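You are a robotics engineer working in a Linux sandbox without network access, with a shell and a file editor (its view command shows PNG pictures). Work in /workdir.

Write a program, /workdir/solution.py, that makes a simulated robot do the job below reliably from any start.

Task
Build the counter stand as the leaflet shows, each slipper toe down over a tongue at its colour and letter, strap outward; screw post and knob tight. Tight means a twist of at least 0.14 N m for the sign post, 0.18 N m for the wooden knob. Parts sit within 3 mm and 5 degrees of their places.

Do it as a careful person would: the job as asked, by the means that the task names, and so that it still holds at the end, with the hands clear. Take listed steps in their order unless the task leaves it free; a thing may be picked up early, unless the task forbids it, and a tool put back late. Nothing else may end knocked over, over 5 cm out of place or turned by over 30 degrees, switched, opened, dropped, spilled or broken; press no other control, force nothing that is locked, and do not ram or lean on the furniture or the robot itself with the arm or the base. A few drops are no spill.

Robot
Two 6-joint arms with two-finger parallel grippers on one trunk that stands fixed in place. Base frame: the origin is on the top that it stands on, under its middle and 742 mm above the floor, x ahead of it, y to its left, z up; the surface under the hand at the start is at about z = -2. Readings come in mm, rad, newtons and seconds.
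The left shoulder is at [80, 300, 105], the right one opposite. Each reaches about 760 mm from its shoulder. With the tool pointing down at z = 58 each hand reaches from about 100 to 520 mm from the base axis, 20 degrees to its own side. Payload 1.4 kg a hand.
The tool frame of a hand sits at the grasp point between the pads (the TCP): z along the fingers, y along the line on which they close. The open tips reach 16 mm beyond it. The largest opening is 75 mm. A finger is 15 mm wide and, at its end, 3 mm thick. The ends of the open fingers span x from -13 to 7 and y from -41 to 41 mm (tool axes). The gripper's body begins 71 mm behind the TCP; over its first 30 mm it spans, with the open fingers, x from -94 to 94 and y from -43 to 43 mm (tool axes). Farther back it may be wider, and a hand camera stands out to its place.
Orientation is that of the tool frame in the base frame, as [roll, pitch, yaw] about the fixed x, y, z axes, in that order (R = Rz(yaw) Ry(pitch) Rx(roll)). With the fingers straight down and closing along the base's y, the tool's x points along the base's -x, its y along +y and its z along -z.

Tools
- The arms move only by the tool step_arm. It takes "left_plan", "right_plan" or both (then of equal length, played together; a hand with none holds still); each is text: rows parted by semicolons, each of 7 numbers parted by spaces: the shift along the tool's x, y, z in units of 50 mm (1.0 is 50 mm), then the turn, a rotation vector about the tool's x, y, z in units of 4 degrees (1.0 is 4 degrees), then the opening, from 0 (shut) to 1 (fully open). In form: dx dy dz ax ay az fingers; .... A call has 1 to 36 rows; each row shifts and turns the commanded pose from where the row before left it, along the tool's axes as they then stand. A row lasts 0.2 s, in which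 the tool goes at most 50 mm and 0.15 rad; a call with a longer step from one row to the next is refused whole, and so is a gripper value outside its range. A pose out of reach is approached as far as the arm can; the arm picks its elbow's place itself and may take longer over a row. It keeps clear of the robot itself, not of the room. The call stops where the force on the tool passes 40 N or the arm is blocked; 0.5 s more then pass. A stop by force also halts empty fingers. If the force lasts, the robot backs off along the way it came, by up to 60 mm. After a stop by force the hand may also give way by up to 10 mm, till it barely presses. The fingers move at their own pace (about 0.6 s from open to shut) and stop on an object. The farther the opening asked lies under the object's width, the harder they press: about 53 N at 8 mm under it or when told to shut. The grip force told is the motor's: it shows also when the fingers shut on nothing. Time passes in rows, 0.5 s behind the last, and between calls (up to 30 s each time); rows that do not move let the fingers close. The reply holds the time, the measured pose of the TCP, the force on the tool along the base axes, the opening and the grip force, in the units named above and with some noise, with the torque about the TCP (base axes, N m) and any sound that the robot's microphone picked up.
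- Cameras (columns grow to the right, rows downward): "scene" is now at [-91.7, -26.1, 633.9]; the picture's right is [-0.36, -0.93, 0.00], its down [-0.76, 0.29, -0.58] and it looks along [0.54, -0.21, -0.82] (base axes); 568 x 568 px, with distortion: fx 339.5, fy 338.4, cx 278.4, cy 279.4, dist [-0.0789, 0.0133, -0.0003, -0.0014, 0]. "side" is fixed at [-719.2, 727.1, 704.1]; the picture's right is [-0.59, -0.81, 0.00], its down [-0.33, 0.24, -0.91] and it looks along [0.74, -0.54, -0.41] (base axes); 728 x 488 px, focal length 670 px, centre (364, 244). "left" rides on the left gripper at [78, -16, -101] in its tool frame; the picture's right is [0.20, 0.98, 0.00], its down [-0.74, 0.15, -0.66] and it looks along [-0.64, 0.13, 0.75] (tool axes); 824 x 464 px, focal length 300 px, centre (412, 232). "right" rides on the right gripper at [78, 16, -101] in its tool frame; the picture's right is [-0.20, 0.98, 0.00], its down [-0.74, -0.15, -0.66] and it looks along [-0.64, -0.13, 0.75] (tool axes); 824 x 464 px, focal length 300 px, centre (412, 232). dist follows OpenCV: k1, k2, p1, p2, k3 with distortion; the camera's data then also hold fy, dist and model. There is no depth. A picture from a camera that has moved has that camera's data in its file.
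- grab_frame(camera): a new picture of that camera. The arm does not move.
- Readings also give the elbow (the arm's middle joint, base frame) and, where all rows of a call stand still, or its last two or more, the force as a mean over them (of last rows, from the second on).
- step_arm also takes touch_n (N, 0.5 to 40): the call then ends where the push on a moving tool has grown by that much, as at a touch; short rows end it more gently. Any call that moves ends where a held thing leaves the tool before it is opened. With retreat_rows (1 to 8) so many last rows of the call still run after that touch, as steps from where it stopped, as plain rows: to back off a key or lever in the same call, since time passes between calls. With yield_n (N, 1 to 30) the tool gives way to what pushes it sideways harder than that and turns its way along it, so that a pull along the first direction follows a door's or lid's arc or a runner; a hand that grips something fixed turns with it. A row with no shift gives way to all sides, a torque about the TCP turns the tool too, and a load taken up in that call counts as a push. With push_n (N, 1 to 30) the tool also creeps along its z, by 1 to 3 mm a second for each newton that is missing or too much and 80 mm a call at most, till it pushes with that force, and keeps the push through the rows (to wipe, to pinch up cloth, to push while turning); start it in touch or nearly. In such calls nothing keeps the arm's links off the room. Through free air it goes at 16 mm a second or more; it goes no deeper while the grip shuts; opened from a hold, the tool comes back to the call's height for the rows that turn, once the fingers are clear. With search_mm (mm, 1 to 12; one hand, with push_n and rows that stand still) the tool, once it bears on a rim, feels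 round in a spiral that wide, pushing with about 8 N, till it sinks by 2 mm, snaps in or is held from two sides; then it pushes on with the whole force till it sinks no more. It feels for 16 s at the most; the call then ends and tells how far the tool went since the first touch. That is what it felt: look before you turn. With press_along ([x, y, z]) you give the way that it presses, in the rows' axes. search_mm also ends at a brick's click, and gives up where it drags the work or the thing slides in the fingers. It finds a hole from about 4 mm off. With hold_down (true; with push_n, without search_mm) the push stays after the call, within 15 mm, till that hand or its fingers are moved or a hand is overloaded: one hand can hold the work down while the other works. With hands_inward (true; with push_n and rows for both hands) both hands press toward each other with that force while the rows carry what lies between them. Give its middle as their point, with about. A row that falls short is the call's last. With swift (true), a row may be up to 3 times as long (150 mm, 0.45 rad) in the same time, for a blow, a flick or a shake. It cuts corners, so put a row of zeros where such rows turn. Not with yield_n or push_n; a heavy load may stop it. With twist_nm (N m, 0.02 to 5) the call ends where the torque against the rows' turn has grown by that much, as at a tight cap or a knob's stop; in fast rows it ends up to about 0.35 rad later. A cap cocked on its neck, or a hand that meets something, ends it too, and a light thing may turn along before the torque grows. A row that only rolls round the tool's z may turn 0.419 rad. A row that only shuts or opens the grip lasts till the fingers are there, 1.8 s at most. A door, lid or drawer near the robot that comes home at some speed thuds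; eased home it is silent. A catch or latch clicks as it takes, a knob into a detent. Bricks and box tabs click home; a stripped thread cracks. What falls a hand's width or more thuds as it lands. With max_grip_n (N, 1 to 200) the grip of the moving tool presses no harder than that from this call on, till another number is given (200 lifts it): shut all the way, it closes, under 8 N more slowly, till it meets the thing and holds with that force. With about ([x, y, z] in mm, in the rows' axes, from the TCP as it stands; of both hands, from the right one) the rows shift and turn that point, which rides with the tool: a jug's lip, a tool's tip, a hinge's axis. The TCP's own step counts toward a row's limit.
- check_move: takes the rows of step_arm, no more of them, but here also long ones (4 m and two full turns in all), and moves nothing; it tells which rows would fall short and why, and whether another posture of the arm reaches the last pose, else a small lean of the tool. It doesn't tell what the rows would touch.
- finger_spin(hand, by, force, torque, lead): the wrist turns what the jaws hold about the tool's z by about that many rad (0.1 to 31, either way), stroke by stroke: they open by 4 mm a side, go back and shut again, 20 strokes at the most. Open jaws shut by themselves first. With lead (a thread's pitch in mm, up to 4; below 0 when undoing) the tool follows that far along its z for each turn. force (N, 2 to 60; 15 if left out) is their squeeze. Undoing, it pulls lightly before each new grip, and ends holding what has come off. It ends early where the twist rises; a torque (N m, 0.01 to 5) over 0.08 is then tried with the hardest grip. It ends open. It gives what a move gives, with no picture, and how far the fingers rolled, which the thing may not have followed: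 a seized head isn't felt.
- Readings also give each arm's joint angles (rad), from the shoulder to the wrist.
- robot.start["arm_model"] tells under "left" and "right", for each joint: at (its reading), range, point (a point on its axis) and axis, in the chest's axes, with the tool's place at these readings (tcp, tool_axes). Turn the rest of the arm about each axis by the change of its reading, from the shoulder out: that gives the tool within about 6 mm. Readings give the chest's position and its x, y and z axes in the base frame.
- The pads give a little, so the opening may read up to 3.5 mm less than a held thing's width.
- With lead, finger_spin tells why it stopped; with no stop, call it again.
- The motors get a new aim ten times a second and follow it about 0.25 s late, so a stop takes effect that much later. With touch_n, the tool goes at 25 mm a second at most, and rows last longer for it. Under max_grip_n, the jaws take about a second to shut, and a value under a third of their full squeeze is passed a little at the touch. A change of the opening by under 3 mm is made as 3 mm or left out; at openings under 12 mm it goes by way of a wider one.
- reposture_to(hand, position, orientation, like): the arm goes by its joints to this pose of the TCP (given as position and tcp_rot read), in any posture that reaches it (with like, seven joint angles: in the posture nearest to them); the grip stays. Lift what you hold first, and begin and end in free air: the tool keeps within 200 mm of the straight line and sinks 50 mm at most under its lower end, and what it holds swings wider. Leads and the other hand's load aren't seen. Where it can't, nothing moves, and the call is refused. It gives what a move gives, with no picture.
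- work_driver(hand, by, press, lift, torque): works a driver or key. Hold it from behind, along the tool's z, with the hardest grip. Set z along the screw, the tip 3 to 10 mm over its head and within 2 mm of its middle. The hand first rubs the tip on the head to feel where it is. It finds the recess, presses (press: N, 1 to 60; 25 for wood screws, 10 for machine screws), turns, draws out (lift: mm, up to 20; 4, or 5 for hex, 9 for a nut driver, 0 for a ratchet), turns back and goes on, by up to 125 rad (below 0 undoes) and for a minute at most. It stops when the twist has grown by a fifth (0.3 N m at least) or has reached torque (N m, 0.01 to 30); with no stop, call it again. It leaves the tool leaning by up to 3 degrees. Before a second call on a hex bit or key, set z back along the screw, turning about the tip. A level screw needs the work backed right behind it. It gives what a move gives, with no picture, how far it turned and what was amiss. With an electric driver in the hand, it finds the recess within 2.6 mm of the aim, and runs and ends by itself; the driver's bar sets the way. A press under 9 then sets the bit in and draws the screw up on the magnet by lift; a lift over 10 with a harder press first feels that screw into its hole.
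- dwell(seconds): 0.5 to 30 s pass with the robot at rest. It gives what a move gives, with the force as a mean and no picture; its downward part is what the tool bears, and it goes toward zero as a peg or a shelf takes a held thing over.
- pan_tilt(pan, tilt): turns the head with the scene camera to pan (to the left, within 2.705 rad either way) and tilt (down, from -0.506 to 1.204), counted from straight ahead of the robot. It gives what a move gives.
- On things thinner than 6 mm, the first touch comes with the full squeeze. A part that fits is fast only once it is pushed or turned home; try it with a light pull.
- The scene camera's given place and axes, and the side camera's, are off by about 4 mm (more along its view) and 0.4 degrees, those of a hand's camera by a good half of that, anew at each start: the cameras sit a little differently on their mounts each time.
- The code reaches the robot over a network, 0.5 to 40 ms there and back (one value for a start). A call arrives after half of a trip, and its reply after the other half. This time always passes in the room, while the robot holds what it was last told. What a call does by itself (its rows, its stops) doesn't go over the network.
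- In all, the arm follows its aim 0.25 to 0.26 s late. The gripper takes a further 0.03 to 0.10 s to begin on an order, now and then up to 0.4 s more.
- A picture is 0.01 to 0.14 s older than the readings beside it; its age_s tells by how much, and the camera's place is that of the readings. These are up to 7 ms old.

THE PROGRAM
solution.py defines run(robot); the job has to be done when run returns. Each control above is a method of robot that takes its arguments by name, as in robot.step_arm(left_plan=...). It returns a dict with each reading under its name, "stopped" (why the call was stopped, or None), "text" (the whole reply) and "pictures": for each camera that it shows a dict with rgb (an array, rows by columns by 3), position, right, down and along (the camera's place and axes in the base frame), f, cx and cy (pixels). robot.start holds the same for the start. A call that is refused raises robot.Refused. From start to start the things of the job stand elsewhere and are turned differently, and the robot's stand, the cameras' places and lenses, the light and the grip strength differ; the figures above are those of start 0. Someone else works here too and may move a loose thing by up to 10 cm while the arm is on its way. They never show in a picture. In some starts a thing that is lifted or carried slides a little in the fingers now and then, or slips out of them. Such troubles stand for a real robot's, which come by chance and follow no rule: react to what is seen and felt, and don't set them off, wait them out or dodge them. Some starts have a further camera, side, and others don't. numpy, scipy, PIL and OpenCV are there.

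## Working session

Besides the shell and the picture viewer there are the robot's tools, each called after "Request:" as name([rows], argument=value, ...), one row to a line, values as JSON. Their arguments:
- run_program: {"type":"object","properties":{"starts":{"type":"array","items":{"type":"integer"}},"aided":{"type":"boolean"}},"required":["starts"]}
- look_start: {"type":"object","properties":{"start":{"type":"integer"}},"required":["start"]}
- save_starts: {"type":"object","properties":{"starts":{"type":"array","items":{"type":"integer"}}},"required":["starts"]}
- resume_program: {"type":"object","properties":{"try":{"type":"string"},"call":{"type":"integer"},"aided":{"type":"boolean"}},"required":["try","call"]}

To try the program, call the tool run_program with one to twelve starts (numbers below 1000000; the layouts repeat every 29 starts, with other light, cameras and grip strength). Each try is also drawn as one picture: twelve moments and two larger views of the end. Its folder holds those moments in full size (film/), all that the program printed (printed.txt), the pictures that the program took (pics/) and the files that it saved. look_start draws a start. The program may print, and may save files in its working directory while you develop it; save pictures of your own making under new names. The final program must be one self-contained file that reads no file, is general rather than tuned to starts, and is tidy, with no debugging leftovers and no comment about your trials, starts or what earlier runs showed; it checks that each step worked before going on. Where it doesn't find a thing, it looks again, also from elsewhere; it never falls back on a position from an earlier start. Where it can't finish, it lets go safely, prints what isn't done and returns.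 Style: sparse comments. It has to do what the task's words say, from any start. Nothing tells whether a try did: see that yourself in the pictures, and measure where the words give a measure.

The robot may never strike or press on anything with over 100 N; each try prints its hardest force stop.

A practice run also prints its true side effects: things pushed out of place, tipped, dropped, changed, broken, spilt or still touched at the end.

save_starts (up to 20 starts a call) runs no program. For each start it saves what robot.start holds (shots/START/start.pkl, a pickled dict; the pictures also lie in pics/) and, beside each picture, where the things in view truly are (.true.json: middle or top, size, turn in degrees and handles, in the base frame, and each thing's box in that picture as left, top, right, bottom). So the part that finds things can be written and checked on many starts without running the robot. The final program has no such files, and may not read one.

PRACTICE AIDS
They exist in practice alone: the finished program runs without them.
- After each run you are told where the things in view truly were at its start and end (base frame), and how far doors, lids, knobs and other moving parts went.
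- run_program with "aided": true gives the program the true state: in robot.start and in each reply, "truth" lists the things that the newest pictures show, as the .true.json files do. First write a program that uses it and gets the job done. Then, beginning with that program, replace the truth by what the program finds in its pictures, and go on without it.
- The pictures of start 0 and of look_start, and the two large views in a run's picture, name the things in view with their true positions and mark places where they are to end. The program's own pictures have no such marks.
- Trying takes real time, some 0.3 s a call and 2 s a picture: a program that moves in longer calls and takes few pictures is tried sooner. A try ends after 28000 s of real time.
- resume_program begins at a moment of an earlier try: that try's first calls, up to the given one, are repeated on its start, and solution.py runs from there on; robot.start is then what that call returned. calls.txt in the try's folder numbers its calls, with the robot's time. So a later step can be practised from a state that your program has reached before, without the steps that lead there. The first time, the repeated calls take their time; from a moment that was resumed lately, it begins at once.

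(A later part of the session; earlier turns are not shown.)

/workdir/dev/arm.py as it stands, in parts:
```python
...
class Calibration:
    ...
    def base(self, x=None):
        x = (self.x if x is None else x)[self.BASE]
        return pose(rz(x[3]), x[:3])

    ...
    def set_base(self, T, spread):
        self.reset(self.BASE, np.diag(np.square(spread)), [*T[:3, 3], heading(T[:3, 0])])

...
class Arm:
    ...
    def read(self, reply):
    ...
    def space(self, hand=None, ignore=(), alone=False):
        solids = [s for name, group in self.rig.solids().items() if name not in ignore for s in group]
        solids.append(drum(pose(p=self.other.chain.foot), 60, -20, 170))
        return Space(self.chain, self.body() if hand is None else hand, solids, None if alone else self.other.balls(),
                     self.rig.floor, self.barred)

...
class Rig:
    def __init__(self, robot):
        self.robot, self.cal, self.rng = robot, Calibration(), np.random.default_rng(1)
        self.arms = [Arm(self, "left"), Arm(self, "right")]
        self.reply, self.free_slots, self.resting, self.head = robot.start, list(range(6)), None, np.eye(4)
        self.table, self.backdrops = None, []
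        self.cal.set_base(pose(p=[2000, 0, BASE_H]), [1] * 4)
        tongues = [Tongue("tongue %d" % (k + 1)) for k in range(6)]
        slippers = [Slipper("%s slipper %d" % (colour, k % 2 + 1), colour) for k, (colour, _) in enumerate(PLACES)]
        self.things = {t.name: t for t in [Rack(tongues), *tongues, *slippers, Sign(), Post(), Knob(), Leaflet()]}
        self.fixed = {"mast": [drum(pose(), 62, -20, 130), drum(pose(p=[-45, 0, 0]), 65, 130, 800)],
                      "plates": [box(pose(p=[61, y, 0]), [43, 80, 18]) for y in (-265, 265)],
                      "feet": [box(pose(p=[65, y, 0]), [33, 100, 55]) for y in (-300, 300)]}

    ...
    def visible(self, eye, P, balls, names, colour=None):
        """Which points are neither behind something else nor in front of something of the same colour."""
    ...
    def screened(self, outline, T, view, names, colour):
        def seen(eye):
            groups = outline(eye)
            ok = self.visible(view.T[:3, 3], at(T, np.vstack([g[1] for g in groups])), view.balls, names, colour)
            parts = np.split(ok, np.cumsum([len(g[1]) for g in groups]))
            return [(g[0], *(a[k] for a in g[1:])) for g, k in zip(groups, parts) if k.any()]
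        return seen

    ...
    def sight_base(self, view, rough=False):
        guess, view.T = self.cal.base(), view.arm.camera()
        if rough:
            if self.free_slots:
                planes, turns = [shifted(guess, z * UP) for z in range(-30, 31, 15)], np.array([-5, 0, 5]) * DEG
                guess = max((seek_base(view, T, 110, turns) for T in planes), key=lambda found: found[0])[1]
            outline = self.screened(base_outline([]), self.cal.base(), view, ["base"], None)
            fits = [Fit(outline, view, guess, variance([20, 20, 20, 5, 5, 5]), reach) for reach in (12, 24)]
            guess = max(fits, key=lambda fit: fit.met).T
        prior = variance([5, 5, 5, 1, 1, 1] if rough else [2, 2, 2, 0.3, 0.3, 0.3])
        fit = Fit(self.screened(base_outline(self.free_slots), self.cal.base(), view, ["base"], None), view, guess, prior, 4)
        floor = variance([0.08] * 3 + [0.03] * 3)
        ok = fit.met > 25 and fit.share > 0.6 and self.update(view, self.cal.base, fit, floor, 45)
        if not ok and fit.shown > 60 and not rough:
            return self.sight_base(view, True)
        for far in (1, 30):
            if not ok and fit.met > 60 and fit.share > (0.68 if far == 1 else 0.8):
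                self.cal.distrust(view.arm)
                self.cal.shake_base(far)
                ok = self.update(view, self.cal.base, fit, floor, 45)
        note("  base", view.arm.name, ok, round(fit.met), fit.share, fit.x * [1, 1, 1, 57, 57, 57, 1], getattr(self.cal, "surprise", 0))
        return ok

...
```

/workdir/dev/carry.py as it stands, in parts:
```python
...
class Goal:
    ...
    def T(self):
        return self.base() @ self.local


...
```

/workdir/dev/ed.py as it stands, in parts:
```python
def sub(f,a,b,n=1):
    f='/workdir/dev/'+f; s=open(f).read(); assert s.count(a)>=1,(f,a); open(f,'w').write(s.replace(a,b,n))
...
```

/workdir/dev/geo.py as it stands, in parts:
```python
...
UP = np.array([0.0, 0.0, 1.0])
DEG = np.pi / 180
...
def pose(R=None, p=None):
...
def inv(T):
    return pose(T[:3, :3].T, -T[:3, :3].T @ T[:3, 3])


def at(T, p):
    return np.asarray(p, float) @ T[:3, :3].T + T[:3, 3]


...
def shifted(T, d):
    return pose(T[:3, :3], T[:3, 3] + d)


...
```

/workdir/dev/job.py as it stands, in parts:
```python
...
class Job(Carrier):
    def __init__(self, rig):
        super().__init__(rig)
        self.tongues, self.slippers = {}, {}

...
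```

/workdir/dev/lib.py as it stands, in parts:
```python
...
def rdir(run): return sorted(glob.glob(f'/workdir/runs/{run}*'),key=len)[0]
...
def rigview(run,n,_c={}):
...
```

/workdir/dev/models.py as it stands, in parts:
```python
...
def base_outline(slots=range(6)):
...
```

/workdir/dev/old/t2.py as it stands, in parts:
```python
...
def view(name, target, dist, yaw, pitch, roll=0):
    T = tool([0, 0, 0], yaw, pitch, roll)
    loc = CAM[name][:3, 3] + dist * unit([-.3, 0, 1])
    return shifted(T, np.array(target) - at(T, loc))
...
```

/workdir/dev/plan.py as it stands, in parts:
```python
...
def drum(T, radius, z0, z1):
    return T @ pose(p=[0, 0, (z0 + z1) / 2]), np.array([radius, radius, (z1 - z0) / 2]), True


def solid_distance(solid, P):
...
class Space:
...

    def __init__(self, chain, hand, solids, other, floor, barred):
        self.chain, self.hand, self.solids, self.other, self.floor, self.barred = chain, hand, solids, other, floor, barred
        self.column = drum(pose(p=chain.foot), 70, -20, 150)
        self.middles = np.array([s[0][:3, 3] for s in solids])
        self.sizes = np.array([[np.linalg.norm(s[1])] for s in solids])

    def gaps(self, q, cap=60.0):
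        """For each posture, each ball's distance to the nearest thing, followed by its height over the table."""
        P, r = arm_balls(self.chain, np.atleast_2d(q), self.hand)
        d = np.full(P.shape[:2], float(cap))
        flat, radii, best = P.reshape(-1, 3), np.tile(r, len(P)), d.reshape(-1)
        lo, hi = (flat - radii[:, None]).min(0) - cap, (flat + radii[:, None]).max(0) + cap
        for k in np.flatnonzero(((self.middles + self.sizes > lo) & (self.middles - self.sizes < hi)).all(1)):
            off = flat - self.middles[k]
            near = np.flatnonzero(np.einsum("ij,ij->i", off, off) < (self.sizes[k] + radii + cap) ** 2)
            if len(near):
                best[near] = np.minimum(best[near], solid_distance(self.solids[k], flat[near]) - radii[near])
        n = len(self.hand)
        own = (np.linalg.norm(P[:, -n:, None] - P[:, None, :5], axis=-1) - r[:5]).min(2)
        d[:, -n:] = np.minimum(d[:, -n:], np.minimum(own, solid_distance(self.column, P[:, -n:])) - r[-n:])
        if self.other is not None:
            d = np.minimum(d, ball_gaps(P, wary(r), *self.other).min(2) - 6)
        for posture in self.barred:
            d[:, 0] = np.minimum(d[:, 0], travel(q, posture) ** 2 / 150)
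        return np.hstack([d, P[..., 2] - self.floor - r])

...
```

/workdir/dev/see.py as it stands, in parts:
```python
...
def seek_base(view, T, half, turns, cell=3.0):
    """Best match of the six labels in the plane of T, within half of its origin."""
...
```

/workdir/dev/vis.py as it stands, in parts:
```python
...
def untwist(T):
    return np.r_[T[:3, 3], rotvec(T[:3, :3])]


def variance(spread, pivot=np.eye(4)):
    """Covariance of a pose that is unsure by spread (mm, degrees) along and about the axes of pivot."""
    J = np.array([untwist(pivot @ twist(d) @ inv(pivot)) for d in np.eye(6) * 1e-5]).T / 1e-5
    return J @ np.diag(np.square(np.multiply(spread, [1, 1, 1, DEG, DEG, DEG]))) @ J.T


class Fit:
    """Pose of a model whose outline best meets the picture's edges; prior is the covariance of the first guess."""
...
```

```bash
cd /workdir/dev; cat see.py | sed -n 1,200p | grep -n "" | sed -n 45,98p; cat parts.py
```

```text
45:        uv = view.project(P[some] @ spin(2, -X[:, 2]) + np.column_stack([X[:, :2], np.full(len(X), floor)])[:, None])
46:        seen = sample(cv2.GaussianBlur(dark, (0, 0), blur), uv) * view.shows(uv)
47:        return seen[:, ink[some]].mean(1) - 0.5 * seen[:, ink[some]].std(1) - seen[:, ~ink[some]].mean(1)
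48:
49:    few = np.r_[np.flatnonzero(ink)[::7], np.flatnonzero(~ink)[::31]]
50:    X = np.mgrid[300:800:16, -800:800:16, -0.6:0.61:0.08].reshape(3, -1).T
51:    value = np.concatenate([scores(part, few, 3) for part in np.array_split(X, 8)])
52:    for size in (1, 0.6, 0.3, 0.15):
53:        X = np.repeat(X[np.argsort(-value)[:30]], 20, 0) + rng.normal(size=(600, 3)) * [9, 9, 0.05] * size
54:        value = scores(X, slice(None), 1 + 1.5 * size)
55:    x, y, turn = X[value.argmax()]
56:    return value.max(), pose(rz(turn), [x, y, floor])
57:
58:
59:def stencil(view, thing, T):
60:    """Weights of the pixels in and round the thing's silhouette, and the place of their corner in the picture."""
61:    loops = [view.project(at(T, P)) for colour, P in thing.pieces if colour]
62:    lo, hi = (np.clip(f(np.vstack(loops), 0), -150, [view.w + 150, view.h + 150]) for f in (np.min, np.max))
63:    rim = int(2 + (hi - lo).min() / 15)
64:    lo = lo.astype(int) - rim - 2
65:    inside = np.zeros((hi - lo + rim + 3).astype(int)[::-1], np.uint8)
66:    for loop in loops:
67:        cv2.fillConvexPoly(inside, cv2.convexHull(np.clip((loop - lo) * 8, -3e4, 3e4).astype(np.int32)), 1, shift=3)
68:    weights = 1.6 * inside - 0.6 * cv2.dilate(inside, np.ones((2 * rim + 1,) * 2))
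69:    return (weights / max(np.abs(weights).sum(), 1)).astype(np.float32), lo
70:
71:
72:def agreement(view, thing, T, evidence, slide=0):
73:    """How well the silhouette covers the evidence when it may slide by so many pixels, and the pose where it does."""
74:    weights, lo = stencil(view, thing, T)
75:    size = np.array(weights.shape[::-1]) + 2 * slide
76:    window = cv2.warpAffine(evidence, np.column_stack([np.eye(2), slide - lo]), tuple(size.tolist()), flags=cv2.INTER_NEAREST)
77:    _, peak, _, where = cv2.minMaxLoc(cv2.matchTemplate(window, weights, cv2.TM_CCORR))
78:    middle = at(T, thing.middle)
79:    return peak, shifted(T, view.on_level(view.project(middle) + where - slide, middle[2])[0] - middle)
80:
81:
82:def guesses(view, thing, evidence, rests, level):
83:    """Poses at which the thing would explain a patch of its colour, best first."""
84:    stats, middles = cv2.connectedComponentsWithStats(cv2.medianBlur((evidence > 0.2).astype(np.uint8), 3))[2:]
85:    found = []
86:    for k in 1 + np.argsort(-stats[1:, 4])[:8]:
87:        p = view.on_level(middles[k], level(np.zeros(3)) + 20)[0]
88:        for rest in rests:
89:            z = level(p) + at(rest, thing.middle)[2]
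90:            spot = view.on_level(middles[k], z)[0]
91:            for turn in np.arange(0, 1 if thing.swings and abs(rest[2, 2]) > 0.99 else 360, 12) * DEG:
92:                T = pose(rz(turn) @ rest[:3, :3], spot) @ pose(p=-thing.middle)
93:                weights = stencil(view, thing, T)[0]
94:                if stats[k, 4] < 0.1 * (weights > 0).sum():
95:                    break
96:                peak, T = agreement(view, thing, T, evidence, int(max(*weights.shape, *stats[k, 2:4])) // 2)
97:                found.append(agreement(view, thing, T, evidence, 3) if peak > 0.15 else (peak, T))
98:    return sorted((f for f in found if f[0] > 0.2), key=lambda f: -f[0])
# The loose parts: looks, bulk, and the ways in which a hand can take them.

MAKESHIFT = 20.0  # cost of a grasp that only serves to move a thing to a better spot


def fan(point, closing, first, angles, width, cost=0.0):
    """Grasps at one point, the hand swung round the line on which it closes, with its camera on either side."""
    closing = np.array(closing, float)
    return [(pose(axes(rot(closing * a * DEG) @ first, closing * s), point), width, cost) for a in angles for s in (1, -1)]


def above(G, width, level=0.0, up=UP, most=18):
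    """The grasp drawn back till fingers that come from above keep clear of the level."""
    fingers = hand_balls(min(width + 10, 75))[len(PALM_BALLS):]
    low, back = (at(G, fingers[:, :3]) @ up - fingers[:, 3]).min(), up - (G[:3, 1] @ up) * G[:3, 1]
    return shifted(G, np.clip((level + 2 - low) / np.linalg.norm(back), 0, most) * unit(back)) if G[:3, 2] @ up < -0.2 else G


class Thing:
    lift, weight = 16.0, 0.1
    soft, squeeze, give = False, 200, 6
    swings = pad = ()
    rests = [np.eye(4)]
    seats = {}
    spread = [5, 5, 0.8, 0.1, 0.1, 5]
    play = [0.2, 0.2, 2, 0.1, 0.1, 0.1], np.eye(4)
    vagueness = variance([0.1, 0.1, 0.2, 0.1, 0.1, 0.3])

    def __init__(self, name, colour, pieces, bulk, cloud, grasps):
        self.name, self.colour, self.bulk, self.cloud = name, colour, bulk, cloud
        self.T = self.hand = self.grip = self.source = self.home = None
        self.mounted = self.lost = self.fallen = self.rough = False
        self.glimpses, self.drags, self.cramped = [], 0, 0
        self.shape(pieces)
        if grasps:
            grasps, widths, costs = map(np.array, zip(*grasps))
            hands = np.array([at(G, hand_balls(width + 18)[:, :3]) for G, width in zip(grasps, widths)])
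            clear = np.min([(solid_distance(solid, hands) - hand_balls(0, 7)[:, 3]).min(1) for solid in bulk], 0) > 7
            clear |= costs >= MAKESHIFT
            self.grasps, self.widths, self.costs = grasps[clear], widths[clear], costs[clear]
            self.misses = np.zeros((2, len(self.grasps)))
            traits = self.grasps[:, 2] if self.swings else self.grasps.reshape(-1, 16)
            self.kinds = np.unique(traits.round(3) + 0.0, return_index=True, return_inverse=True, axis=0)[1:]

    def shape(self, pieces):
        self.pieces = pieces
        self.points = np.vstack([P for _, P in pieces])
        self.middle = (self.points.min(0) + self.points.max(0)) / 2
        self.outline = silhouette(pieces, min(2.5, np.ptp(self.points, axis=0).max() / 30))

    def squash(self, G, share):
        pass

    def gripped(self, G, width):
        """Fingers that close askew turn a thing square to themselves; gives that move and the width between them."""
        return np.eye(4), width

    def solids(self, T):
        return [(T @ S, half, round_) for S, half, round_ in self.bulk]

    def balls(self, T):
        return np.column_stack([at(T, self.cloud[:, :3]), self.cloud[:, 3]])

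    def level_axes(self, T):
        return pose(T[:3, :3].T, self.middle)

    def rising(self):
        return self.T[:3, 2] if self.T[2, 2] > 0.99 else UP

    @property
    def place(self):
        return self.hand.T @ self.grip if self.hand else self.T


class Tongue(Thing):
    lift = 28.0
    pad = [0, 0, 95]
    spread = [2, 2, 0.8, 0.5, 0.5, 1]
    play = [0.3, 0.3, 3, 2, 1, 0.7], pose(p=[0, 0, 11])
    rests = [pose(rx(90 * DEG), 2 * UP)]

    def __init__(self, name):
        a = np.linspace(0, np.pi, 17)
        face = np.vstack([[[-18, 0], [18, 0]], np.column_stack([18 * np.cos(a), 104 + 18 * np.sin(a)])])
        P = np.array([[x, y, z] for x, z in face for y in (-2, 2)])
        swings, grasps = range(-130, 131, 10), []
        for flat, edge, cost in ((103, 93, 0), (72, 64, 0.4), (28, 24, 1)):
            grasps += fan([0, 0, flat], [0, 1, 0], -UP, swings, 4, cost) + fan([0, 0, edge], [1, 0, 0], -UP, swings, 36, cost)
        for z, up in ((z, np.array([0, s, 0.0])) for z in (28, 90) for s in (1, -1)):
            grasps += [(above(G, 36, -2, up), 36, 4)
                       for G, _, _ in fan([0, 0, z] + 6 * up, [1, 0, 0], -up, range(-70, 71, 10), 36)]
        bulk = [box(pose(p=[0, 0, 52]), [18, 2, 52]), drum(pose(rx(90 * DEG), [0, 0, 104]), 18, -2, 2)]
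        cloud = np.vstack([balls([x, 0, 7], [x, 0, 110], 11, 8) for x in (-10, 10)])
        super().__init__(name, "wood", [("wood", P)], bulk, cloud, grasps)


class Slipper(Thing):
    """Origin under the middle of the sole, y toward the toe; the figures are those of a right foot."""

    soft, squeeze, give, weight = True, 6.5, 22, 0.25
    pad, heel = [0, -50, 9], [0, -80.5, 9.5]
    rests = [np.eye(4), pose(ry(np.pi) @ rx(-19 * DEG), 44 * UP), pose(ry(np.pi) @ rx(22 * DEG), 48 * UP),
             pose(ry(90 * DEG), 31 * UP), pose(ry(-90 * DEG), 31 * UP)]
    play = [2, 2, 2, 4, 3, 4], pose(p=[0, 65, 15])
    vagueness = variance([0.3, 0.3, 0.3, 0.3, 0.5, 0.3])
    SOLE = [[-10.2, -81.6], [10.9, -81.3], [22.9, -73.2], [28.2, -58.4], [28.7, -32.1], [30.5, -12.2], [32.9, 8.1],
            [33.6, 27.6], [31.8, 51.1], [24.4, 67.6], [12.6, 78.5], [-3.9, 82.4], [-20, 77.6], [-30.1, 64.2],
            [-32.6, 46.7], [-33.1, 23.7], [-31.2, 4.3], [-28.2, -14.7], [-27.2, -36.6], [-27.2, -60.7], [-21.8, -73.6]]
    FLANK = [[4.9, 0.1, 0.2], [1.7, 3.3, 3.6], [0.9, 8.7, 8.1], [1.3, 15.9, 14.4], [2.4, 18.5, 16.6]]
    ARCHES = [[[-28.8, -5.1, 17.1], [-29, 4.6, 23.8], [-26.5, 4.4, 36.7], [-15.9, 6.8, 46.6], [0.2, 7.1, 48.5],
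               [15.5, 7.6, 45.8], [26.9, 5.1, 35.5], [30.3, 2.2, 24.8], [30, -6, 16.8]],
              [[-30.7, 14.2, 15], [-30.3, 14.5, 24.1], [-26.6, 13, 34.7], [0, 12, 40], [25.4, 13.1, 34.1],
               [31.1, 14.3, 24.4], [30.8, 14, 15]],
              [[-31.5, 40, 14.1], [-30.3, 40.2, 21.4], [-25.9, 40.5, 29.4], [-15.1, 40, 33.1], [22.2, 40.2, 28.2],
               [29.8, 40.9, 21.7], [31.1, 40.1, 14.4]],
              [[-27.2, 61.6, 14.9], [-28, 60, 20.2], [-21.4, 59.4, 26.2], [-12.4, 58.8, 28.3], [-2, 57.3, 29.4],
               [7.7, 56.1, 28.9], [18.2, 54.9, 26.4], [26.7, 54.8, 20.5], [25.6, 56.4, 15.5]]]

    def __init__(self, name, colour):
        grasps = []
        for y, width, cost in ((-58, 54, 0), (-36, 55.5, 0.1), (-16, 57, 0.3), (22, 64, 0.8), (42, 64, 1)):
            grasps += fan([0.4, y, 10], [1, 0, 0], -UP, range(0, 360, 10), width, cost)
        grasps = [(above(G, width), width, cost) for G, width, cost in grasps]
        section = np.vstack([P[np.abs(P[:, 1] - 8) < 10] for _, P in self.model(colour, "R")]) - [0, 8, 19]
        for closing in (ry(a * DEG)[:, 0] for a in range(20, 180, 20)):
            reach = section @ closing
            middle = [0, 8, 19] + closing * (reach.min() + reach.max()) / 2
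            swings = [*range(-150, -20, 20), *range(30, 160, 20)]
            grasps += fan(middle, closing, [0, 1, 0], swings, round(np.ptp(reach)), MAKESHIFT + 3)
        for a in range(-100, 101, 10):
            grasps += fan([0, -54, 9.2] - 16 * polar((90 + a) * DEG), UP, [0, 1, 0], [a], 18.4, 0.3)
        bulk = [box(pose(p=[0, -27, 9]), [28, 27, 9]), drum(pose(p=[0, -54, 0]), 27.5, 0, 18.5),
                drum(pose(p=[-1, 51, 0]), 30, 0, 17), box(pose(p=[0, 26, 12]), [32, 28, 12]),
                box(pose(rx(-21 * DEG), [0, 29, 28]), [25, 27, 11])]
        cloud = np.vstack([balls([x, -63, 9], [x, 62, 9], 17, 7) for x in (-13, 13)] + [[[0, 18, 22, 32], [0, 40, 14, 26]]])
        super().__init__(name, colour, self.model(colour, None), bulk, cloud, grasps)
        self.foot, self.rightness, self.strain, self.trim = None, 0.0, np.eye(4), 0.0

    def wear(self, foot):
        self.foot = foot
        self.shape([(colour, at(self.strain, P)) for colour, P in self.model(self.colour, foot)])

    def squash(self, G, share):
        """The foam narrows as a whole along the line on which the fingers close."""
        self.strain = G @ np.diag([1, share, 1, 1]) @ inv(G)
        self.wear(self.foot)

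    @classmethod
    def model(cls, colour, foot):
        edge = smooth(cls.SOLE, True)
        t = np.roll(edge, -1, 0) - np.roll(edge, 1, 0)
        inward = t[:, ::-1] * [-1, 1] / np.linalg.norm(t, axis=1, keepdims=True)
        sole = np.vstack([np.column_stack([edge + inward * d, np.interp(edge[:, 1], [-80, 80], z)]) for d, *z in cls.FLANK])
        y = np.tile(edge[:, 1], len(cls.FLANK))
        strap = np.vstack([smooth(a, False) for a in cls.ARCHES])
        pieces = [P - [0.2, 0, 0] for P in (sole[y < -4], sole[y > -16], strap)]
        if not foot:
            pieces = [P + np.outer(np.interp(P[:, 1], [35, 60, 82], [0, 1.6, 4]), [1, 0, 0]) for P in pieces]
        return [(colour, P * [-1 if foot == "L" else 1, 1, 1]) for P in pieces]


def round_grasps(heights, swings, width, turns=24):
    return [g for z, cost in heights for a in np.arange(turns) * 2 * np.pi / turns
            for g in fan([0, 0, z], polar(a), -UP, swings, width, cost)]


class Post(Thing):
    lift, weight = 26.0, 1.0
    swings = (45, 60, 75, 90)
    rests = [pose(p=14 * UP), np.eye(4), pose(rx(90 * DEG), 12.5 * UP)]

    def __init__(self):
        pieces = [("wood", lathe([(12.5, 14), (12.5, 190)]))]
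        bulk = [drum(pose(), 12.5, 0, 190), drum(pose(), 4, 190, 251)]
        cloud = np.vstack([balls([0, 0, 8], [0, 0, 184], 15, 12), balls([0, 0, 203], [0, 0, 247], 7, 5)])
        super().__init__("post", "wood", pieces, bulk, cloud, round_grasps([(174, 0), (100, 1), (40, 2.5)], self.swings, 25))


class Sign(Thing):
    weight = 0.5
    play = [0.5, 0.5, 3, 0.5, 0.5, 4], np.eye(4)
    rests = [np.eye(4), pose(rx(90 * DEG), 10 * UP), pose(ry(90 * DEG), 60 * UP)]

    def __init__(self):
        grasps = []
        for x in (-40, 0, 40):
            grasps += fan([x, 0, 34], [0, 1, 0], -UP, range(-180, 180, 10), 20, abs(x) / 80)
            grasps += fan([x, 0, 25], UP, [0, 1, 0], range(0, 360, 15), 50, 1)
            for up in (np.array([0, s, 0.0]) for s in (1, -1)):
                grasps += [(above(G, 50, -10, up), 50, 1.5) for G, _, _ in fan([x, 0, 25], UP, -up, range(-70, 71, 10), 50)]
            for skew in (-40, -20, 20, 40):
                grasps += fan([x, 0, 42], polar((90 + skew) * DEG), -UP, range(-70, 71, 20), 20 + abs(skew),
                              MAKESHIFT + abs(skew) / 10)
        cloud = np.vstack([balls([-49, 0, z], [49, 0, z], 17, 6) for z in (12, 38)])
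        super().__init__("sign", "pink", [("pink", corners([-60, -10, 0], [60, 10, 50]))],
                         [box(pose(p=[0, 0, 25]), [60, 10, 25])], cloud, grasps)

    def gripped(self, G, width):
        if abs(G[1, 1]) < 0.5:
            return np.eye(4), width
        return pose(rz(np.arctan(-G[0, 1] / G[1, 1])), G[:3, 3]) @ pose(p=-G[:3, 3]), 20


class Knob(Thing):
    swings = (0.1, 15, 30, 38, 45, 52, 60, 75, 90)
    rests = [np.eye(4), pose(rx(np.pi), 28 * UP), pose(rx(75 * DEG), 10.7 * UP), pose(rx(90 * DEG), 16 * UP)]

    def __init__(self):
        head = lathe([(11, 14), (16, 18), (16, 25), (15, 27), (12.5, 28)])
        grasps = [(G @ pose(p=-5 * UP), width, cost) for G, width, cost in round_grasps([(22, 0)], self.swings, 32)]
        super().__init__("knob", "wood", [("wood", head), ("wood", lathe([(11, 0), (11, 15)]))], [drum(pose(), 16, 0, 28)],
                         np.array([[0, 0, 16, 20.0]]), grasps + round_grasps([(27, 1)], (49, 58, 64), 32))


class Rack(Thing):
    SEATS = [pose(p=[0, y, 5]) for y in range(-100, 101, 40)]

    def __init__(self, tongues):
        super().__init__("rack", "wood", [("wood", corners([-30, -120, 0], [30, 120, 22]))],
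                         [box(pose(p=[0, 0, 11]), [30, 120, 11])], balls([0, -100, 11], [0, 100, 11], 30, 3), None)
        self.fill(dict(zip(tongues, self.SEATS)))

    def fill(self, seats):
        self.seats = seats
        self.shape(self.pieces[:1] + [("wood", at(T, tongue.points)) for tongue, T in seats.items()])
        self.outline = silhouette(self.pieces[:1] + [(None, at(T, corners([-19, -5, 15], [19, 5, 122]))) for T in seats.values()])


class Leaflet(Thing):
    def __init__(self):
        board = at(LEAFLET_LEAN, corners([0, -210, 0], [1, 210, 303]))
        bulk = [box(LEAFLET_LEAN @ pose(p=[0, 0, 152]), [4, 213, 154]), box(pose(p=[100, 0, 0]), [100, 213, 4])]
        super().__init__("leaflet", "light", [("light", board)], bulk, None, None)
```

```bash
cd /workdir; for r in runs/03[59]* runs/04[3456]* runs/054*; do awk -v r=$(basename $r) '/TROUBLE.*slipped/{s=$0; f=1; n=0; printf "%s %s | prev: %s\n", r, substr($0,1,60), substr(p,1,60)} f&&/ TAKE | DRAG |MOUNTED/{n++; if ($2=="MOUNTED"){printf "      mounted at %s after %d takes/drags\n",$1,n-1; f=0}} / TAKE | PASS | closed | watch | thread/{p=$0}' $r/log.txt; done; ls -d runs/03[59]* runs/04[3456]* runs/054* | wc -l; cat dev/t17.py
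```

```text
046_start158  529.3 TROUBLE the sign slipped out of the fingers | prev:  511.7 closed 19.20 20 55.60 [0.8 -0.0 -1.9] [1.1 -0.5 -0.2 
      mounted at 631.3 after 1 takes/drags
054_start203  559.9 TROUBLE the orange slipper 1 slipped out of the finge | prev:  545.8 closed 38.80 55.50 9.50 [-2.3 -1.5 -2.3] [0.05 -0.64 
054_start205  570.1 TROUBLE the orange slipper 2 slipped out of the finge | prev:  554.9 closed 35.90 54.00 9.50 [-0.9 -0.9 -1.4] [-0.54 0.39 
      mounted at 844.9 after 4 takes/drags
70
_follow, _DROPPED = Arm.follow, set()
def _follow2(self, way):
    t = self.held
    if t and type(t) not in _DROPPED:
        _DROPPED.add(type(t))
        qs = np.vstack([np.linspace(a, b, int(travel(a, b) / 40) + 2)[1:] for a, b in zip(way, way[1:])])
        self.send(self.aims_for(qs[:int(len(qs) * self.rig.rng.uniform(.25, .8)) + 1]))
        note('TEST DROP', t.name, at(t.place, t.middle))
        self.jaws(t.width + 20); self.jaws(0); self.lose()
    return _follow(self, way)
Arm.follow = _follow2

def breakaway(job, thing, home, height):
    rig = job.rig; A = job.stand(z=home); gap = thing.widths[0] + 18
    arm, G, hi, lo, entry, way = job.wrench(thing, job.stand(z=home + 1), height)
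    job.make_room(arm, A, G, hi, lo); arm.opening, arm.turned = gap, entry
    job.approach(arm, A @ pose(rz(entry)) @ G, way); arm.line(A @ pose(rz(entry)) @ G, 10)
    a = (hi + lo) / 2 - 20 * DEG
    job.swing(arm, A, G, a); arm.grip(200, 2)
    for k in range(1, 11):
        job.swing(arm, A, G, a + k * 4 * DEG, .03); rig.robot.grab_frame(camera=arm.name)
        note('BREAK', thing.name, (arm.turned - a) / DEG, arm.torque[2], *[t['yaw'] for t in tget('post') + tget('knob')])
    arm.jaws(gap); job.swing(arm, A, G, entry); job.withdraw(arm, way)

def run(robot):
    rig = restore(robot) if '_CP' in globals() else Rig(robot)
    job = Job(rig); done = getattr(rig, 'done', 0); th = rig.things
    job.tongues, job.slippers = ({k: th[n] for k, n in d.items()} for d in getattr(rig, 'jobstate', ({}, {})))
    steps = [('look', job.survey, ()), ('tongue', job.set_tongue, (2,)), ('teal', job.set_slipper, (2,)), ('post', job.set_post, ()),
             ('post', breakaway, (job, th['post'], 0, 174)), ('post', job.set_post, ()), ('sign', job.set_sign, ()), ('knob', job.set_knob, ()),
             ('knob', breakaway, (job, th['knob'], 240, 24))]
    if done: _DROPPED.update(rig.dropped and [globals()[n] for n in rig.dropped] or [])
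    for i, (name, step, a) in enumerate(steps):
        if i < done: continue
        rig.tag, rig.done, rig.jobstate = name, i, [{k: t.name for k, t in d.items()} for d in (job.tongues, job.slippers)]
        rig.dropped = [t.__name__ for t in _DROPPED]
        checkpoint(rig, '%s cpu %d' % (name, time.process_time()))
        if name == 'teal' and not job.tongues[2].mounted: continue
        reason = job.attempt(step, a)
        true(rig, name)
        if reason: print('STOP', name, reason); job.clear_hands()
        if reason and i > 2: break
    job.clear_hands(); note('END'); true(rig)
```

```bash
cd /workdir/dev; cat vis.py
```

```text
# Pictures and model fitting.

HUES = {"orange": (26, 12, 0.42), "purple": (263, 28, 0.15), "teal": (176, 22, 0.24), "pink": (349, 18, 0.22),
        "wood": (32, 13, 0.25)}


def ramp(x, a, b):
    return np.clip((x - a) / (b - a), 0, 1)


def sample(img, uv):
    uv = np.clip(uv, -9, 9000).astype(np.float32)
    return cv2.remap(img, uv[..., 0], uv[..., 1], cv2.INTER_LINEAR, borderMode=cv2.BORDER_REPLICATE)


def colour_cast(rgb):
    x = rgb[::4, ::4].reshape(-1, 3)
    x = np.log(x[(x.max(1) < 245) & (x.min(1) > 35)].astype(float))
    c, m = x - x.mean(1, keepdims=True), np.zeros(3)
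    for r in (0.3, 0.15, 0.08, 0.08):
        near = np.linalg.norm(c - m, axis=1) < r
        if near.sum() > 50:
            m = np.median(c[near], 0)
    return m


class View:
    def __init__(self, pic, cast=None):
        rgb = np.asarray(pic["rgb"])
        self.rgb = rgb * np.exp(-(colour_cast(rgb) if cast is None else cast)).astype(np.float32)
        self.h, self.w = rgb.shape[:2]
        self.f = np.array([pic["f"], pic.get("fy", pic["f"])], float)
        self.c = np.array([pic["cx"], pic["cy"]], float) - 0.5
        self.dist = np.array(pic.get("dist", np.zeros(5)), float)
        self.told = self.T = pose(axes(pic["along"], np.array(pic["down"], float)), pic["position"])
        self.hidden = np.zeros((self.h, self.w), bool)
        self.soft = cv2.GaussianBlur(self.rgb, (0, 0), 0.7)
        self.hsv = cv2.cvtColor(cv2.GaussianBlur(self.rgb, (0, 0), 0.9), cv2.COLOR_RGB2HSV)
        self.maps = {}

    def map(self, name):
        """How much each pixel looks like the named colour."""
        if name not in self.maps:
            h, s, v = np.moveaxis(self.hsv, -1, 0)
            if name in ("dark", "light"):
                m = np.log(self.soft.mean(2) + 8) * (1.5 if name == "light" else -1.5)
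            else:
                hue, width, sat = HUES[name]
                m = ramp(np.abs((h - hue + 180) % 360 - 180), width * 1.3, width * 0.7)
                m = m * ramp(s, sat * 0.7, sat * 1.3) * ramp(v, 10, 24)
            self.maps[name] = m.astype(np.float32)
        return self.maps[name]

    def pixels(self, P):
        z = np.maximum(P[..., 2], 5.0)
        x, y = P[..., 0] / z, P[..., 1] / z
        if self.dist.any():
            k1, k2, p1, p2, k3 = self.dist
            r = np.minimum(x * x + y * y, 3.0)
            x, y = x * k + 2 * p1 * x * y + p2 * (r + 2 * x * x), y * k + 2 * p2 * x * y + p1 * (r + 2 * y * y)
        return np.stack([x, y], -1) * self.f + self.c

    def project(self, P):
        return self.pixels(at(inv(self.T), P))

    def rays(self, uv):
        xy = (np.asarray(uv, float).reshape(-1, 2) - self.c) / self.f
        if self.dist.any():
            xy = cv2.undistortPoints(xy[:, None], np.eye(3), self.dist)[:, 0]
        return np.column_stack([xy, np.ones(len(xy))]) @ self.T[:3, :3].T

    def on_level(self, uv, z):
        d = self.rays(uv)
        return self.T[:3, 3] + d * ((z - self.T[2, 3]) / np.minimum(d[:, 2:], -1e-3))

    def shows(self, uv, edge=2):
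        u, v = uv[..., 0], uv[..., 1]
        ok = (u >= edge) & (u < self.w - 1 - edge) & (v >= edge) & (v < self.h - 1 - edge)
        return ok & ~self.hidden[np.where(ok, v + 0.5, 0).astype(int), np.where(ok, u + 0.5, 0).astype(int)]

    def hide(self, P, grow=3, mask=None):
        """Leave out what lies behind the convex hull of these points (camera frame)."""
        if (P[:, 2] > 20).any():
            mask = self.hidden.view(np.uint8) if mask is None else mask
            hull = cv2.convexHull(np.clip(self.pixels(P), -4000, 4000).round().astype(np.int32))
            cv2.fillConvexPoly(mask, hull, 1)
            cv2.polylines(mask, [hull], True, 1, 2 * grow)


def match_edges(view, M, outline, reach):
    """Seek the picture's edge across each outline point. M places the model in the camera frame."""
    found, shown = [], 0
    steps = np.arange(-np.ceil(reach) - 3, np.ceil(reach) + 3.1, 0.5)
    for colour, P, along, out in outline(inv(M)[:3, 3]):
        C = at(M, P)
        uv = view.pixels(C)
        t = view.pixels(C + 0.2 * along @ M[:3, :3].T) - uv
        t /= np.linalg.norm(t, axis=1, keepdims=True) + 1e-9
        n = t[:, ::-1] * [1, -1]
        n *= np.where(((view.pixels(C + 0.2 * out @ M[:3, :3].T) - uv) * n).sum(1) < 0, -1, 1)[:, None]
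        keep = view.shows(uv) & (C[:, 2] > 20)
        if not keep.any():
            continue
        P, uv, t, n = P[keep], uv[keep], t[keep], n[keep]
        shown += len(P)
        line = uv[:, None] + steps[:, None] * n[:, None]
        rgb = sum(sample(view.soft, line + k * t[:, None]) for k in (-1, 0, 1)) / 3
        like = sample(view.map(colour), line)
        slope = np.linalg.norm(rgb[:, 6:-4] - rgb[:, 4:-6], axis=2)
        drop = np.clip(like[:, 1:-9] - like[:, 9:-1], 0, 1)[:, 1:-1]
        a, b, c = slope[:, :-2], slope[:, 1:-1], slope[:, 2:]
        s = steps[6:-6]
        score = np.sqrt(b) * drop * (drop > 0.15) * (b >= a) * (b > c) * np.exp(-0.7 * (s / reach) ** 2)
        k, i = score.argmax(1), np.arange(len(P))
        a, b, c = a[i, k], b[i, k], c[i, k]
        hit = uv + n * (s[k] + 0.25 * (a - c) / np.minimum(a - 2 * b + c, -1e-6))[:, None]
        ok = (score[i, k] > 0.3) & view.shows(hit)
        found.append((P[ok], hit[ok], n[ok]))
    if not found:
        return np.zeros((0, 3)), np.zeros((0, 2)), np.zeros((0, 2)), 0
    return (*map(np.vstack, zip(*found)), shown)


def twist(x):
    return pose(rot(x[3:6]), x[:3])


def untwist(T):
    return np.r_[T[:3, 3], rotvec(T[:3, :3])]


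def variance(spread, pivot=np.eye(4)):
    """Covariance of a pose that is unsure by spread (mm, degrees) along and about the axes of pivot."""
    J = np.array([untwist(pivot @ twist(d) @ inv(pivot)) for d in np.eye(6) * 1e-5]).T / 1e-5
    return J @ np.diag(np.square(np.multiply(spread, [1, 1, 1, DEG, DEG, DEG]))) @ J.T


class Fit:
    """Pose of a model whose outline best meets the picture's edges; prior is the covariance of the first guess."""

    def __init__(self, outline, view, guess, prior, reach=8):
        stiff = np.diag([0] * 6 + [1 / 0.4 ** 2])
        stiff[:6, :6] = np.linalg.inv(prior + variance([0.01] * 6))
        nudge = np.array([1e-2] * 3 + [1e-4] * 3 + [1e-2])
        x, M = np.zeros(7), inv(view.T) @ guess

        def misses(x):
            return ((view.pixels(at(M @ twist(x), P)) - hit) * n).sum(1) + x[6]

        for reach in [r for r in (24, 16, 10, 6, 4, 3, 2) if r <= max(reach * 1.3, 3)]:
            P, hit, n, self.shown = match_edges(view, M @ twist(x), outline, reach)
            for scale in (0.8, 0.4, 0.3):
                r = misses(x)
                J = np.array([(misses(x + d) - r) / e for d, e in zip(np.diag(nudge), nudge)]).T
                w = 1 / (1 + (r / max(scale * reach, 0.6)) ** 2) ** 2 / max(1.0, 0.5 * reach) ** 2
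                H = J.T @ (J * w[:, None]) + stiff
                x = x - np.linalg.solve(H, J.T @ (w * r) + stiff @ x)
        self.x, self.hits = x, hit  # DEV
        self.T = guess @ twist(x)
        self.info, self.pull = np.linalg.inv(np.linalg.inv(H)[:6, :6]) - stiff[:6, :6], (stiff @ x)[:6]
        self.met = float(np.exp(-0.5 * (misses(x) / 1.2) ** 2).sum())
        self.share = self.met / max(self.shown, 1)
        self.sharp = float(np.exp(-0.5 * (misses(x) / 0.6) ** 2).sum()) / max(self.shown, 1)
```

```bash
cd /workdir; grep MOVED runs/0[2345]*/log.txt | sed 's,runs/,,; s,/log.txt:, ,' | cut -c1-90; grep -c "SLID" runs/04[456]*/log.txt runs/054*/log.txt | grep -v ":0" | tr '\n' ' ' | sed 's,runs/,,g; s,/log.txt,,g'; sed -n 1,30p dev/see.py; grep -n "def base_outline" -A16 dev/models.py
```

```text
022_start16  212.9 MOVED orange slipper 2 [-5.0 -31.0 -1.4]
022_start16  305.8 MOVED sign [-37.3 -30.8 -0.3]
026_start3  790.7 MOVED purple slipper 1 [53.7 5.7 -0.9]
026_start4  373.9 MOVED rack [93.9 5.2 0.3]
026_start6  417.2 MOVED sign [61.5 29.5 1.0]
026_start6 1403.0 MOVED rack [37.0 -0.5 1.0]
026_start6 1409.6 MOVED rack [32.5 -0.3 -0.2]
027_start20  422.6 MOVED rack [117.3 -24.1 0.4]
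027_start4  386.7 MOVED rack [83.1 3.5 0.3]
028_start20  425.2 MOVED rack [110.1 -22.6 0.1]
028_start39 1146.8 MOVED post [-39.0 22.2 0.9]
028_start4  670.8 MOVED post [76.6 -21.7 1.3]
028_start4  986.6 MOVED teal slipper 1 [-50.6 9.6 -0.6]
028_start4 1038.4 MOVED post [30.7 -8.7 1.0]
028_start44  725.9 MOVED purple slipper 1 [42.9 -44.3 1.2]
029_start35  456.9 MOVED knob [-21.8 -23.6 0.6]
029_start47  419.4 MOVED sign [-5.0 49.8 -0.2]
035_start68  525.1 MOVED orange slipper 2 [-52.3 80.8 -0.7]
035_start68  986.4 MOVED post [50.6 -29.5 0.4]
035_start78  431.6 MOVED rack [70.8 -14.4 1.0]
035_start78  958.0 MOVED post [-92.4 64.6 0.8]
035_start78 1424.3 MOVED rack [76.2 -9.7 -0.1]
036_start68  525.3 MOVED orange slipper 2 [-51.7 81.7 -0.7]
037_start68  525.6 MOVED orange slipper 2 [-51.2 81.0 -0.7]
038_start68  526.0 MOVED orange slipper 2 [-51.7 81.6 -0.7]
039_start58  386.3 MOVED orange slipper 2 [45.7 -16.4 -0.6]
039_start62 1023.8 MOVED post [48.5 -13.6 1.2]
043_start101  159.3 MOVED post [-39.3 29.0 0.1]
043_start107  319.1 MOVED rack [45.5 -10.2 1.6]
043_start107  465.5 MOVED rack [108.8 -21.5 -0.4]
043_start107  787.0 MOVED rack [51.5 -11.2 -0.1]
045_start136  282.0 MOVED rack [67.4 -14.2 0.0]
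045_start136  545.2 MOVED orange slipper 1 [-48.5 6.1 -0.9]
045_start136 1123.3 MOVED rack [106.2 -17.0 0.6]
045_start140  683.9 MOVED rack [78.2 -11.5 0.2]
045_start140  698.3 MOVED rack [29.7 -4.4 0.0]
045_start143  599.4 MOVED sign [37.9 -18.5 1.1]
045_start143 1454.6 MOVED knob [39.5 -88.3 0.3]
045_start146 1069.7 MOVED rack [37.3 0.8 0.1]
045_start148 1040.5 MOVED post [38.9 -20.3 0.2]
045_start152  180.1 MOVED orange slipper 1 [-50.8 20.4 -0.1]
045_start162  169.2 MOVED orange slipper 1 [-59.3 5.5 0.0]
046_start165  297.6 MOVED rack [52.7 -9.3 0.5]
046_start166  666.6 MOVED purple slipper 2 [-41.0 41.8 -0.5]
054_start208  460.4 MOVED post [69.3 2.9 -0.4]
054_start211  288.4 MOVED post [95.9 -14.8 1.1]
054_start216  646.5 MOVED orange slipper 2 [-7.4 -32.3 -0.7]
054_start217  273.1 MOVED post [20.4 -22.0 -0.8]
044_start116:1 044_start121:1 044_start124:2 044_start128:3 045_start134:1 045_start137:5 045_start139:1 045_start143:5 045_start148:1 045_start152:13 046_start158:2 046_start160:1 046_start164:1 046_start165:1 046_start167:1 046_start169:2 046_start170:1 046_start172:2 046_start181:1 046_start191:1 054_start205:1 054_start207:1 054_start208:3 054_start209:1 054_start212:2 054_start215:1 054_start216:7 054_start217:3 # Searching a picture for the base, the leaflet or a part.

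def top_view(view, name, T, half, cell):
    g = np.arange(-half, half + cell / 2, cell)
    X, Y = np.meshgrid(g, g)
    C = at(inv(view.T) @ T, np.stack([X, Y, 0 * X], -1))
    uv = view.pixels(C)
    return sample(view.map(name), uv), view.shows(uv) & (C[..., 2] > 30)


def label_stamp(colour, turn, cell):
    n = int(130 / cell)
    stamp = np.zeros((2 * n + 1, 2 * n + 1), np.float32)
    for pad, value in ((7, -0.7), (0, 1)):
        for k in range(6):
            if PLACES[k][0] == colour:
                P = [[94 - pad, -24 - pad, 0], [118 + pad, -24 - pad, 0], [118 + pad, 24 + pad, 0], [94 - pad, 24 + pad, 0]]
                P = at(pose(rz(turn + k * 60 * DEG)), P)[:, :2] / cell + n
                cv2.fillConvexPoly(stamp, (P * 16).round().astype(np.int32), value, shift=4)
    return stamp


def seek_base(view, T, half, turns, cell=3.0):
    """Best match of the six labels in the plane of T, within half of its origin."""
    tops = {c: np.multiply(*top_view(view, c, T, half + 130, cell)) for c in ("purple", "teal", "orange")}
    best = (-1, T)
    for turn in turns:
        score = sum(np.sqrt(np.maximum(cv2.matchTemplate(top, label_stamp(c, turn, cell), cv2.TM_CCORR), 0))
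                    for c, top in tops.items()) * cell / (3 * 48)
        _, peak, _, where = cv2.minMaxLoc(score)
41:def base_outline(slots=range(6)):
42-    def outline(eye):
43-        P, t, out = ring(BASE_R - 0.15, 0, 120)
44-        far = ((eye - P) * out).sum(1) < 0
45-        groups = LABEL_EDGES + [("light", P[far], t[far], out[far])]
46-        if len(slots):
47-            groups.append(("dark", *map(np.vstack, zip(*[SLOT_EDGES[k] for k in slots]))))
48-        return groups
49-    return outline
50-
51-
52-# Finger edges of the right hand, y from the pad outward; the left hand is its mirror image.
53-FINGER_EDGES = {
54-    1: [([-13.9, -0.2, 8.9], [-42.1, 1.0, -31.0], -1), ([7.7, 1.9, 12.3], [7.7, 5.7, -8.7], 1),
55-        ([8.1, 7.1, -15.6], [8.1, 19.2, -44.5], 1)],
56-    -1: [([-13.6, 0.8, 8.7], [-42.5, 1.0, -30.6], -1), ([8.1, 1.45, 12.3], [8.1, 5.25, -8.7], 1),
57-         ([8.4, 6.6, -15.8], [8.4, 18.7, -44.7], 1), ([-0.1, 0.2, 15.4], [-7.8, 0.2, 12.1], -1)]}
```

```bash
cd /workdir/dev; mkdir -p bak054; cp geo.py kin.py plan.py vis.py models.py parts.py see.py arm.py scout.py carry.py job.py bak054/; cat ed.py; grep -n "def solid_distance" -A12 plan.py
cat > e.py <<'E'
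from ed import *
# planner: hazards
sub('plan.py','''    def __init__(self, chain, hand, solids, other, floor, barred):
        self.chain, self.hand, self.solids, self.other, self.floor, self.barred = chain, hand, solids, other, floor, barred
        self.column = drum(pose(p=chain.foot), 70, -20, 150)''','''    def __init__(self, chain, hand, solids, other, floor, barred, unknown):
        self.chain, self.hand, self.solids, self.other, self.floor, self.barred = chain, hand, solids, other, floor, barred
        self.column, self.unknown = drum(pose(p=chain.foot), 70, -20, 150), unknown''')
sub('plan.py','''followed by its height over the table."""''','''then that to the table or to unknown ground."""''')
sub('plan.py','''        return np.hstack([d, P[..., 2] - self.floor - r])''','''        return np.hstack([d, np.min([P[..., 2] - self.floor, *(solid_distance(s, P) for s in self.unknown)], 0) - r])''')
sub('arm.py','''self.rig.floor, self.barred)''','''self.rig.floor, self.barred, self.rig.unknown)''')
sub('arm.py','''        self.table, self.backdrops = None, []''','''        self.table, self.backdrops, self.unknown = None, [], []''')
sub('arm.py','''            ok = self.visible(view.T[:3, 3], at(T, np''','''            ok = self.visible(at(T, eye), at(T, np''')
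sub('arm.py','''            if self.free_slots:
                planes, turns = [shifted(guess, z * UP) for z in range(-30, 31, 15)], np.array([-5, 0, 5]) * DEG
                guess = max((seek_base(view, T, 110, turns) for T in planes), key=lambda found: found[0])[1]
            outline = self.screened(base_outline([]), self.cal.base(), view, ["base"], None)
            fits = [Fit(outline, view, guess, variance([20, 20, 20, 5, 5, 5]), reach) for reach in (12, 24)]
''','''            heights, turns = (range(-30, 31, 15), (-5, 0, 5)) if self.table is None else ([0], range(-30, 31, 5))
            found = max((seek_base(view, shifted(guess, z * UP), 120, np.multiply(turns, DEG)) for z in heights),
                        key=lambda match: match[0])[1]
            outline = self.screened(base_outline([]), guess, view, ["base"], None)
            fits = [Fit(outline, view, T, variance([20, 20, 20, 5, 5, 5]), reach) for T in (guess, found) for reach in (12, 24)]
''')
E
python3 e.py
cat > q4.py <<'E'
from lib import *
import re
run=sys.argv[1]; a,b=int(sys.argv[2]),int(sys.argv[3])
L=open(rdir(run)+'/log.txt').read()
for m in re.finditer(r'pic (\d+) (left|right)',L):
    n=int(m[1])
    if not a<=n<=b: continue
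    rig,job,v=rigview(run,n); guess=v.d['base']; rig.cal.set_base(guess,[1]*4); t=time.time()
    outline=rig.screened(base_outline([]),guess,v,['base'],None)
    f0=Fit(outline,v,guess,variance([2,2,2,.3,.3,.3]),4)
    if f0.shown<=int(sys.argv[4]) or f0.met>25 and f0.share>.6: continue
    found=seek_base(v,guess,120,np.arange(-30,31,5)*DEG)
    fits=[Fit(outline,v,T,variance([20,20,20,5,5,5]),reach) for T in (guess,found[1]) for reach in (12,24)]
    f=Fit(outline,v,max(fits,key=lambda f:f.met).T,variance([5,5,5,1,1,1]),4)
    print(n,m[2],f0.shown,'%.2f seek %.2f'%(f0.share,found[0]),'met %.0f %.2f'%(f.met,f.share),untwist(inv(guess)@f.T)*[1,1,1,57,57,57],'%.1fs'%(time.time()-t))
E
python3 q4.py 054_start203 360 660 25
```

```text
def sub(f,a,b,n=1):
    f='/workdir/dev/'+f; s=open(f).read(); assert s.count(a)>=1,(f,a); open(f,'w').write(s.replace(a,b,n))
def cut(f,a,b,new):
    f='/workdir/dev/'+f; s=open(f).read(); i=s.index(a); j=s.index(b,i) if b else len(s); open(f,'w').write(s[:i]+new+s[j:])
15:def solid_distance(solid, P):
16-    T, half, round_ = solid
17-    d = np.abs((P - T[:3, 3]) @ T[:3, :3])
18-    if round_:
19-        d = np.stack([np.hypot(d[..., 0], d[..., 1]) - half[0], d[..., 2] - half[2]], -1)
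20-    else:
21-        d = d - half
22-    out = np.maximum(d, 0)
23-    return np.sqrt((out * out).sum(-1)) + np.minimum(d.max(-1), 0)
24-
25-
26-def ball_gaps(P, r, Q, s):
27-    return np.sqrt(np.maximum((P * P).sum(-1)[..., None] - 2 * P @ Q.T + (Q * Q).sum(-1), 0)) - r[:, None] - s
362 right 57 0.07 seek 0.43 met 70 0.98 [-30.78  77.45  -1.67  -0.1   -0.1   12.44] 0.2s
400 right 50 0.00 seek 0.45 met 74 0.92 [-31.52  76.73  -0.04  -0.15   0.13  12.7 ] 0.2s
403 right 35 0.05 seek 0.43 met 58 0.85 [-31.35  77.31   0.8   -0.19  -0.01  12.56] 0.2s
413 right 42 0.00 seek 0.43 met 68 0.94 [-31.81  76.4    0.23  -0.12   0.06  12.78] 0.2s
416 right 74 0.03 seek 0.64 met 79 0.93 [-31.51  76.83  -0.02  -0.04   0.01  12.72] 0.2s
426 right 50 0.00 seek 0.38 met 61 0.99 [-31.79  76.36   0.54  -0.12   0.05  12.78] 0.2s
439 right 27 0.00 seek 0.37 met 61 0.99 [-31.62  77.12   0.73  -0.01  -0.18  12.73] 0.2s
453 right 38 0.03 seek 0.44 met 55 0.96 [-30.86  77.23  -0.38   0.08   0.07  12.8 ] 0.2s
456 right 91 0.04 seek 0.73 met 138 0.99 [-31.86  76.61   0.23  -0.02   0.06  12.7 ] 0.2s
459 right 75 0.03 seek 0.50 met 94 0.99 [-31.95  76.73   0.51   0.05   0.03  12.73] 0.2s
464 right 62 0.00 seek 0.35 met 54 0.98 [-30.99  76.88  -0.34   0.02  -0.2   12.67] 0.2s
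469 right 42 0.02 seek 0.29 met 42 0.97 [-31.96  76.34   0.4   -0.42   0.16  12.69] 0.2s
472 right 50 0.02 seek 0.34 met 50 0.98 [-29.79  76.84   0.15  -0.12  -0.19  12.65] 0.2s
482 right 52 0.06 seek 0.42 met 49 0.98 [-31.84  76.42  -1.58   1.02   0.59  12.75] 0.2s
486 right 69 0.01 seek 0.72 met 105 1.00 [-33.29  76.4    0.46   0.03   0.11  12.97] 0.2s
491 right 61 0.00 seek 0.37 met 55 0.98 [-31.9   76.7    0.11   0.1   -0.23  12.72] 0.2s
501 right 60 0.00 seek 0.33 met 56 0.98 [-31.63  76.81  -0.23   0.07   0.04  12.75] 0.2s
506 right 49 0.04 seek 0.41 met 48 0.99 [-31.7   76.33   0.3   -0.21   0.05  12.73] 0.2s
509 right 40 0.02 seek 0.38 met 55 0.99 [-31.47  76.7    0.56  -0.19  -0.11  12.77] 0.2s
515 right 51 0.00 seek 0.45 met 70 0.98 [-30.63  76.51  -0.53  -0.08  -0.12  12.57] 0.2s
526 right 39 0.03 seek 0.29 met 8 0.11 [-65.17 112.9   -3.67  -0.19  -0.65 -11.4 ] 0.2s
531 right 58 0.03 seek 0.67 met 90 0.88 [-27.9   90.28   0.48  -0.02   0.14  13.85] 0.2s
534 right 46 0.02 seek 0.77 met 146 0.94 [-27.99  90.35   0.52   0.05   0.1   13.86] 0.2s
549 left 40 0.02 seek 0.53 met 83 0.93 [-28.45  90.82  -0.26   0.07   0.12  13.78] 0.2s
566 right 53 0.06 seek 0.53 met 79 0.98 [-28.05  90.18   0.56   0.1    0.14  13.9 ] 0.2s
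584 right 61 0.03 seek 0.36 met 65 0.98 [-28.19  89.45  -0.04  -0.05   0.01  13.79] 0.2s
598 right 58 0.07 seek 0.46 met 80 0.99 [-27.68  90.01   0.75   0.11   0.    13.82] 0.2s
605 left 75 0.05 seek 0.54 met 96 0.96 [-27.96  90.42   0.43   0.23   0.03  13.77] 0.2s
619 left 79 0.04 seek 0.77 met 144 0.98 [-28.29  90.83  -0.36   0.18   0.13  13.88] 0.2s
643 left 46 0.00 seek 0.25 met 8 0.16 [123.97  -0.05  10.61  -0.45  -1.48  -6.7 ] 0.2s
646 right 68 0.06 seek 0.72 met 91 0.98 [-28.64  89.55   0.08  -0.18   0.17  13.8 ] 0.2s
649 right 63 0.10 seek 0.31 met 41 1.00 [-27.58  90.28   1.22  -0.05   0.    13.7 ] 0.2s
656 right 96 0.04 seek 0.85 met 127 1.00 [-27.85  90.61   0.57   0.15  -0.04  13.9 ] 0.2s
659 right 64 0.05 seek 0.45 met 44 0.95 [-26.69  91.1   -0.66   0.    -0.11  13.67] 0.2s
```

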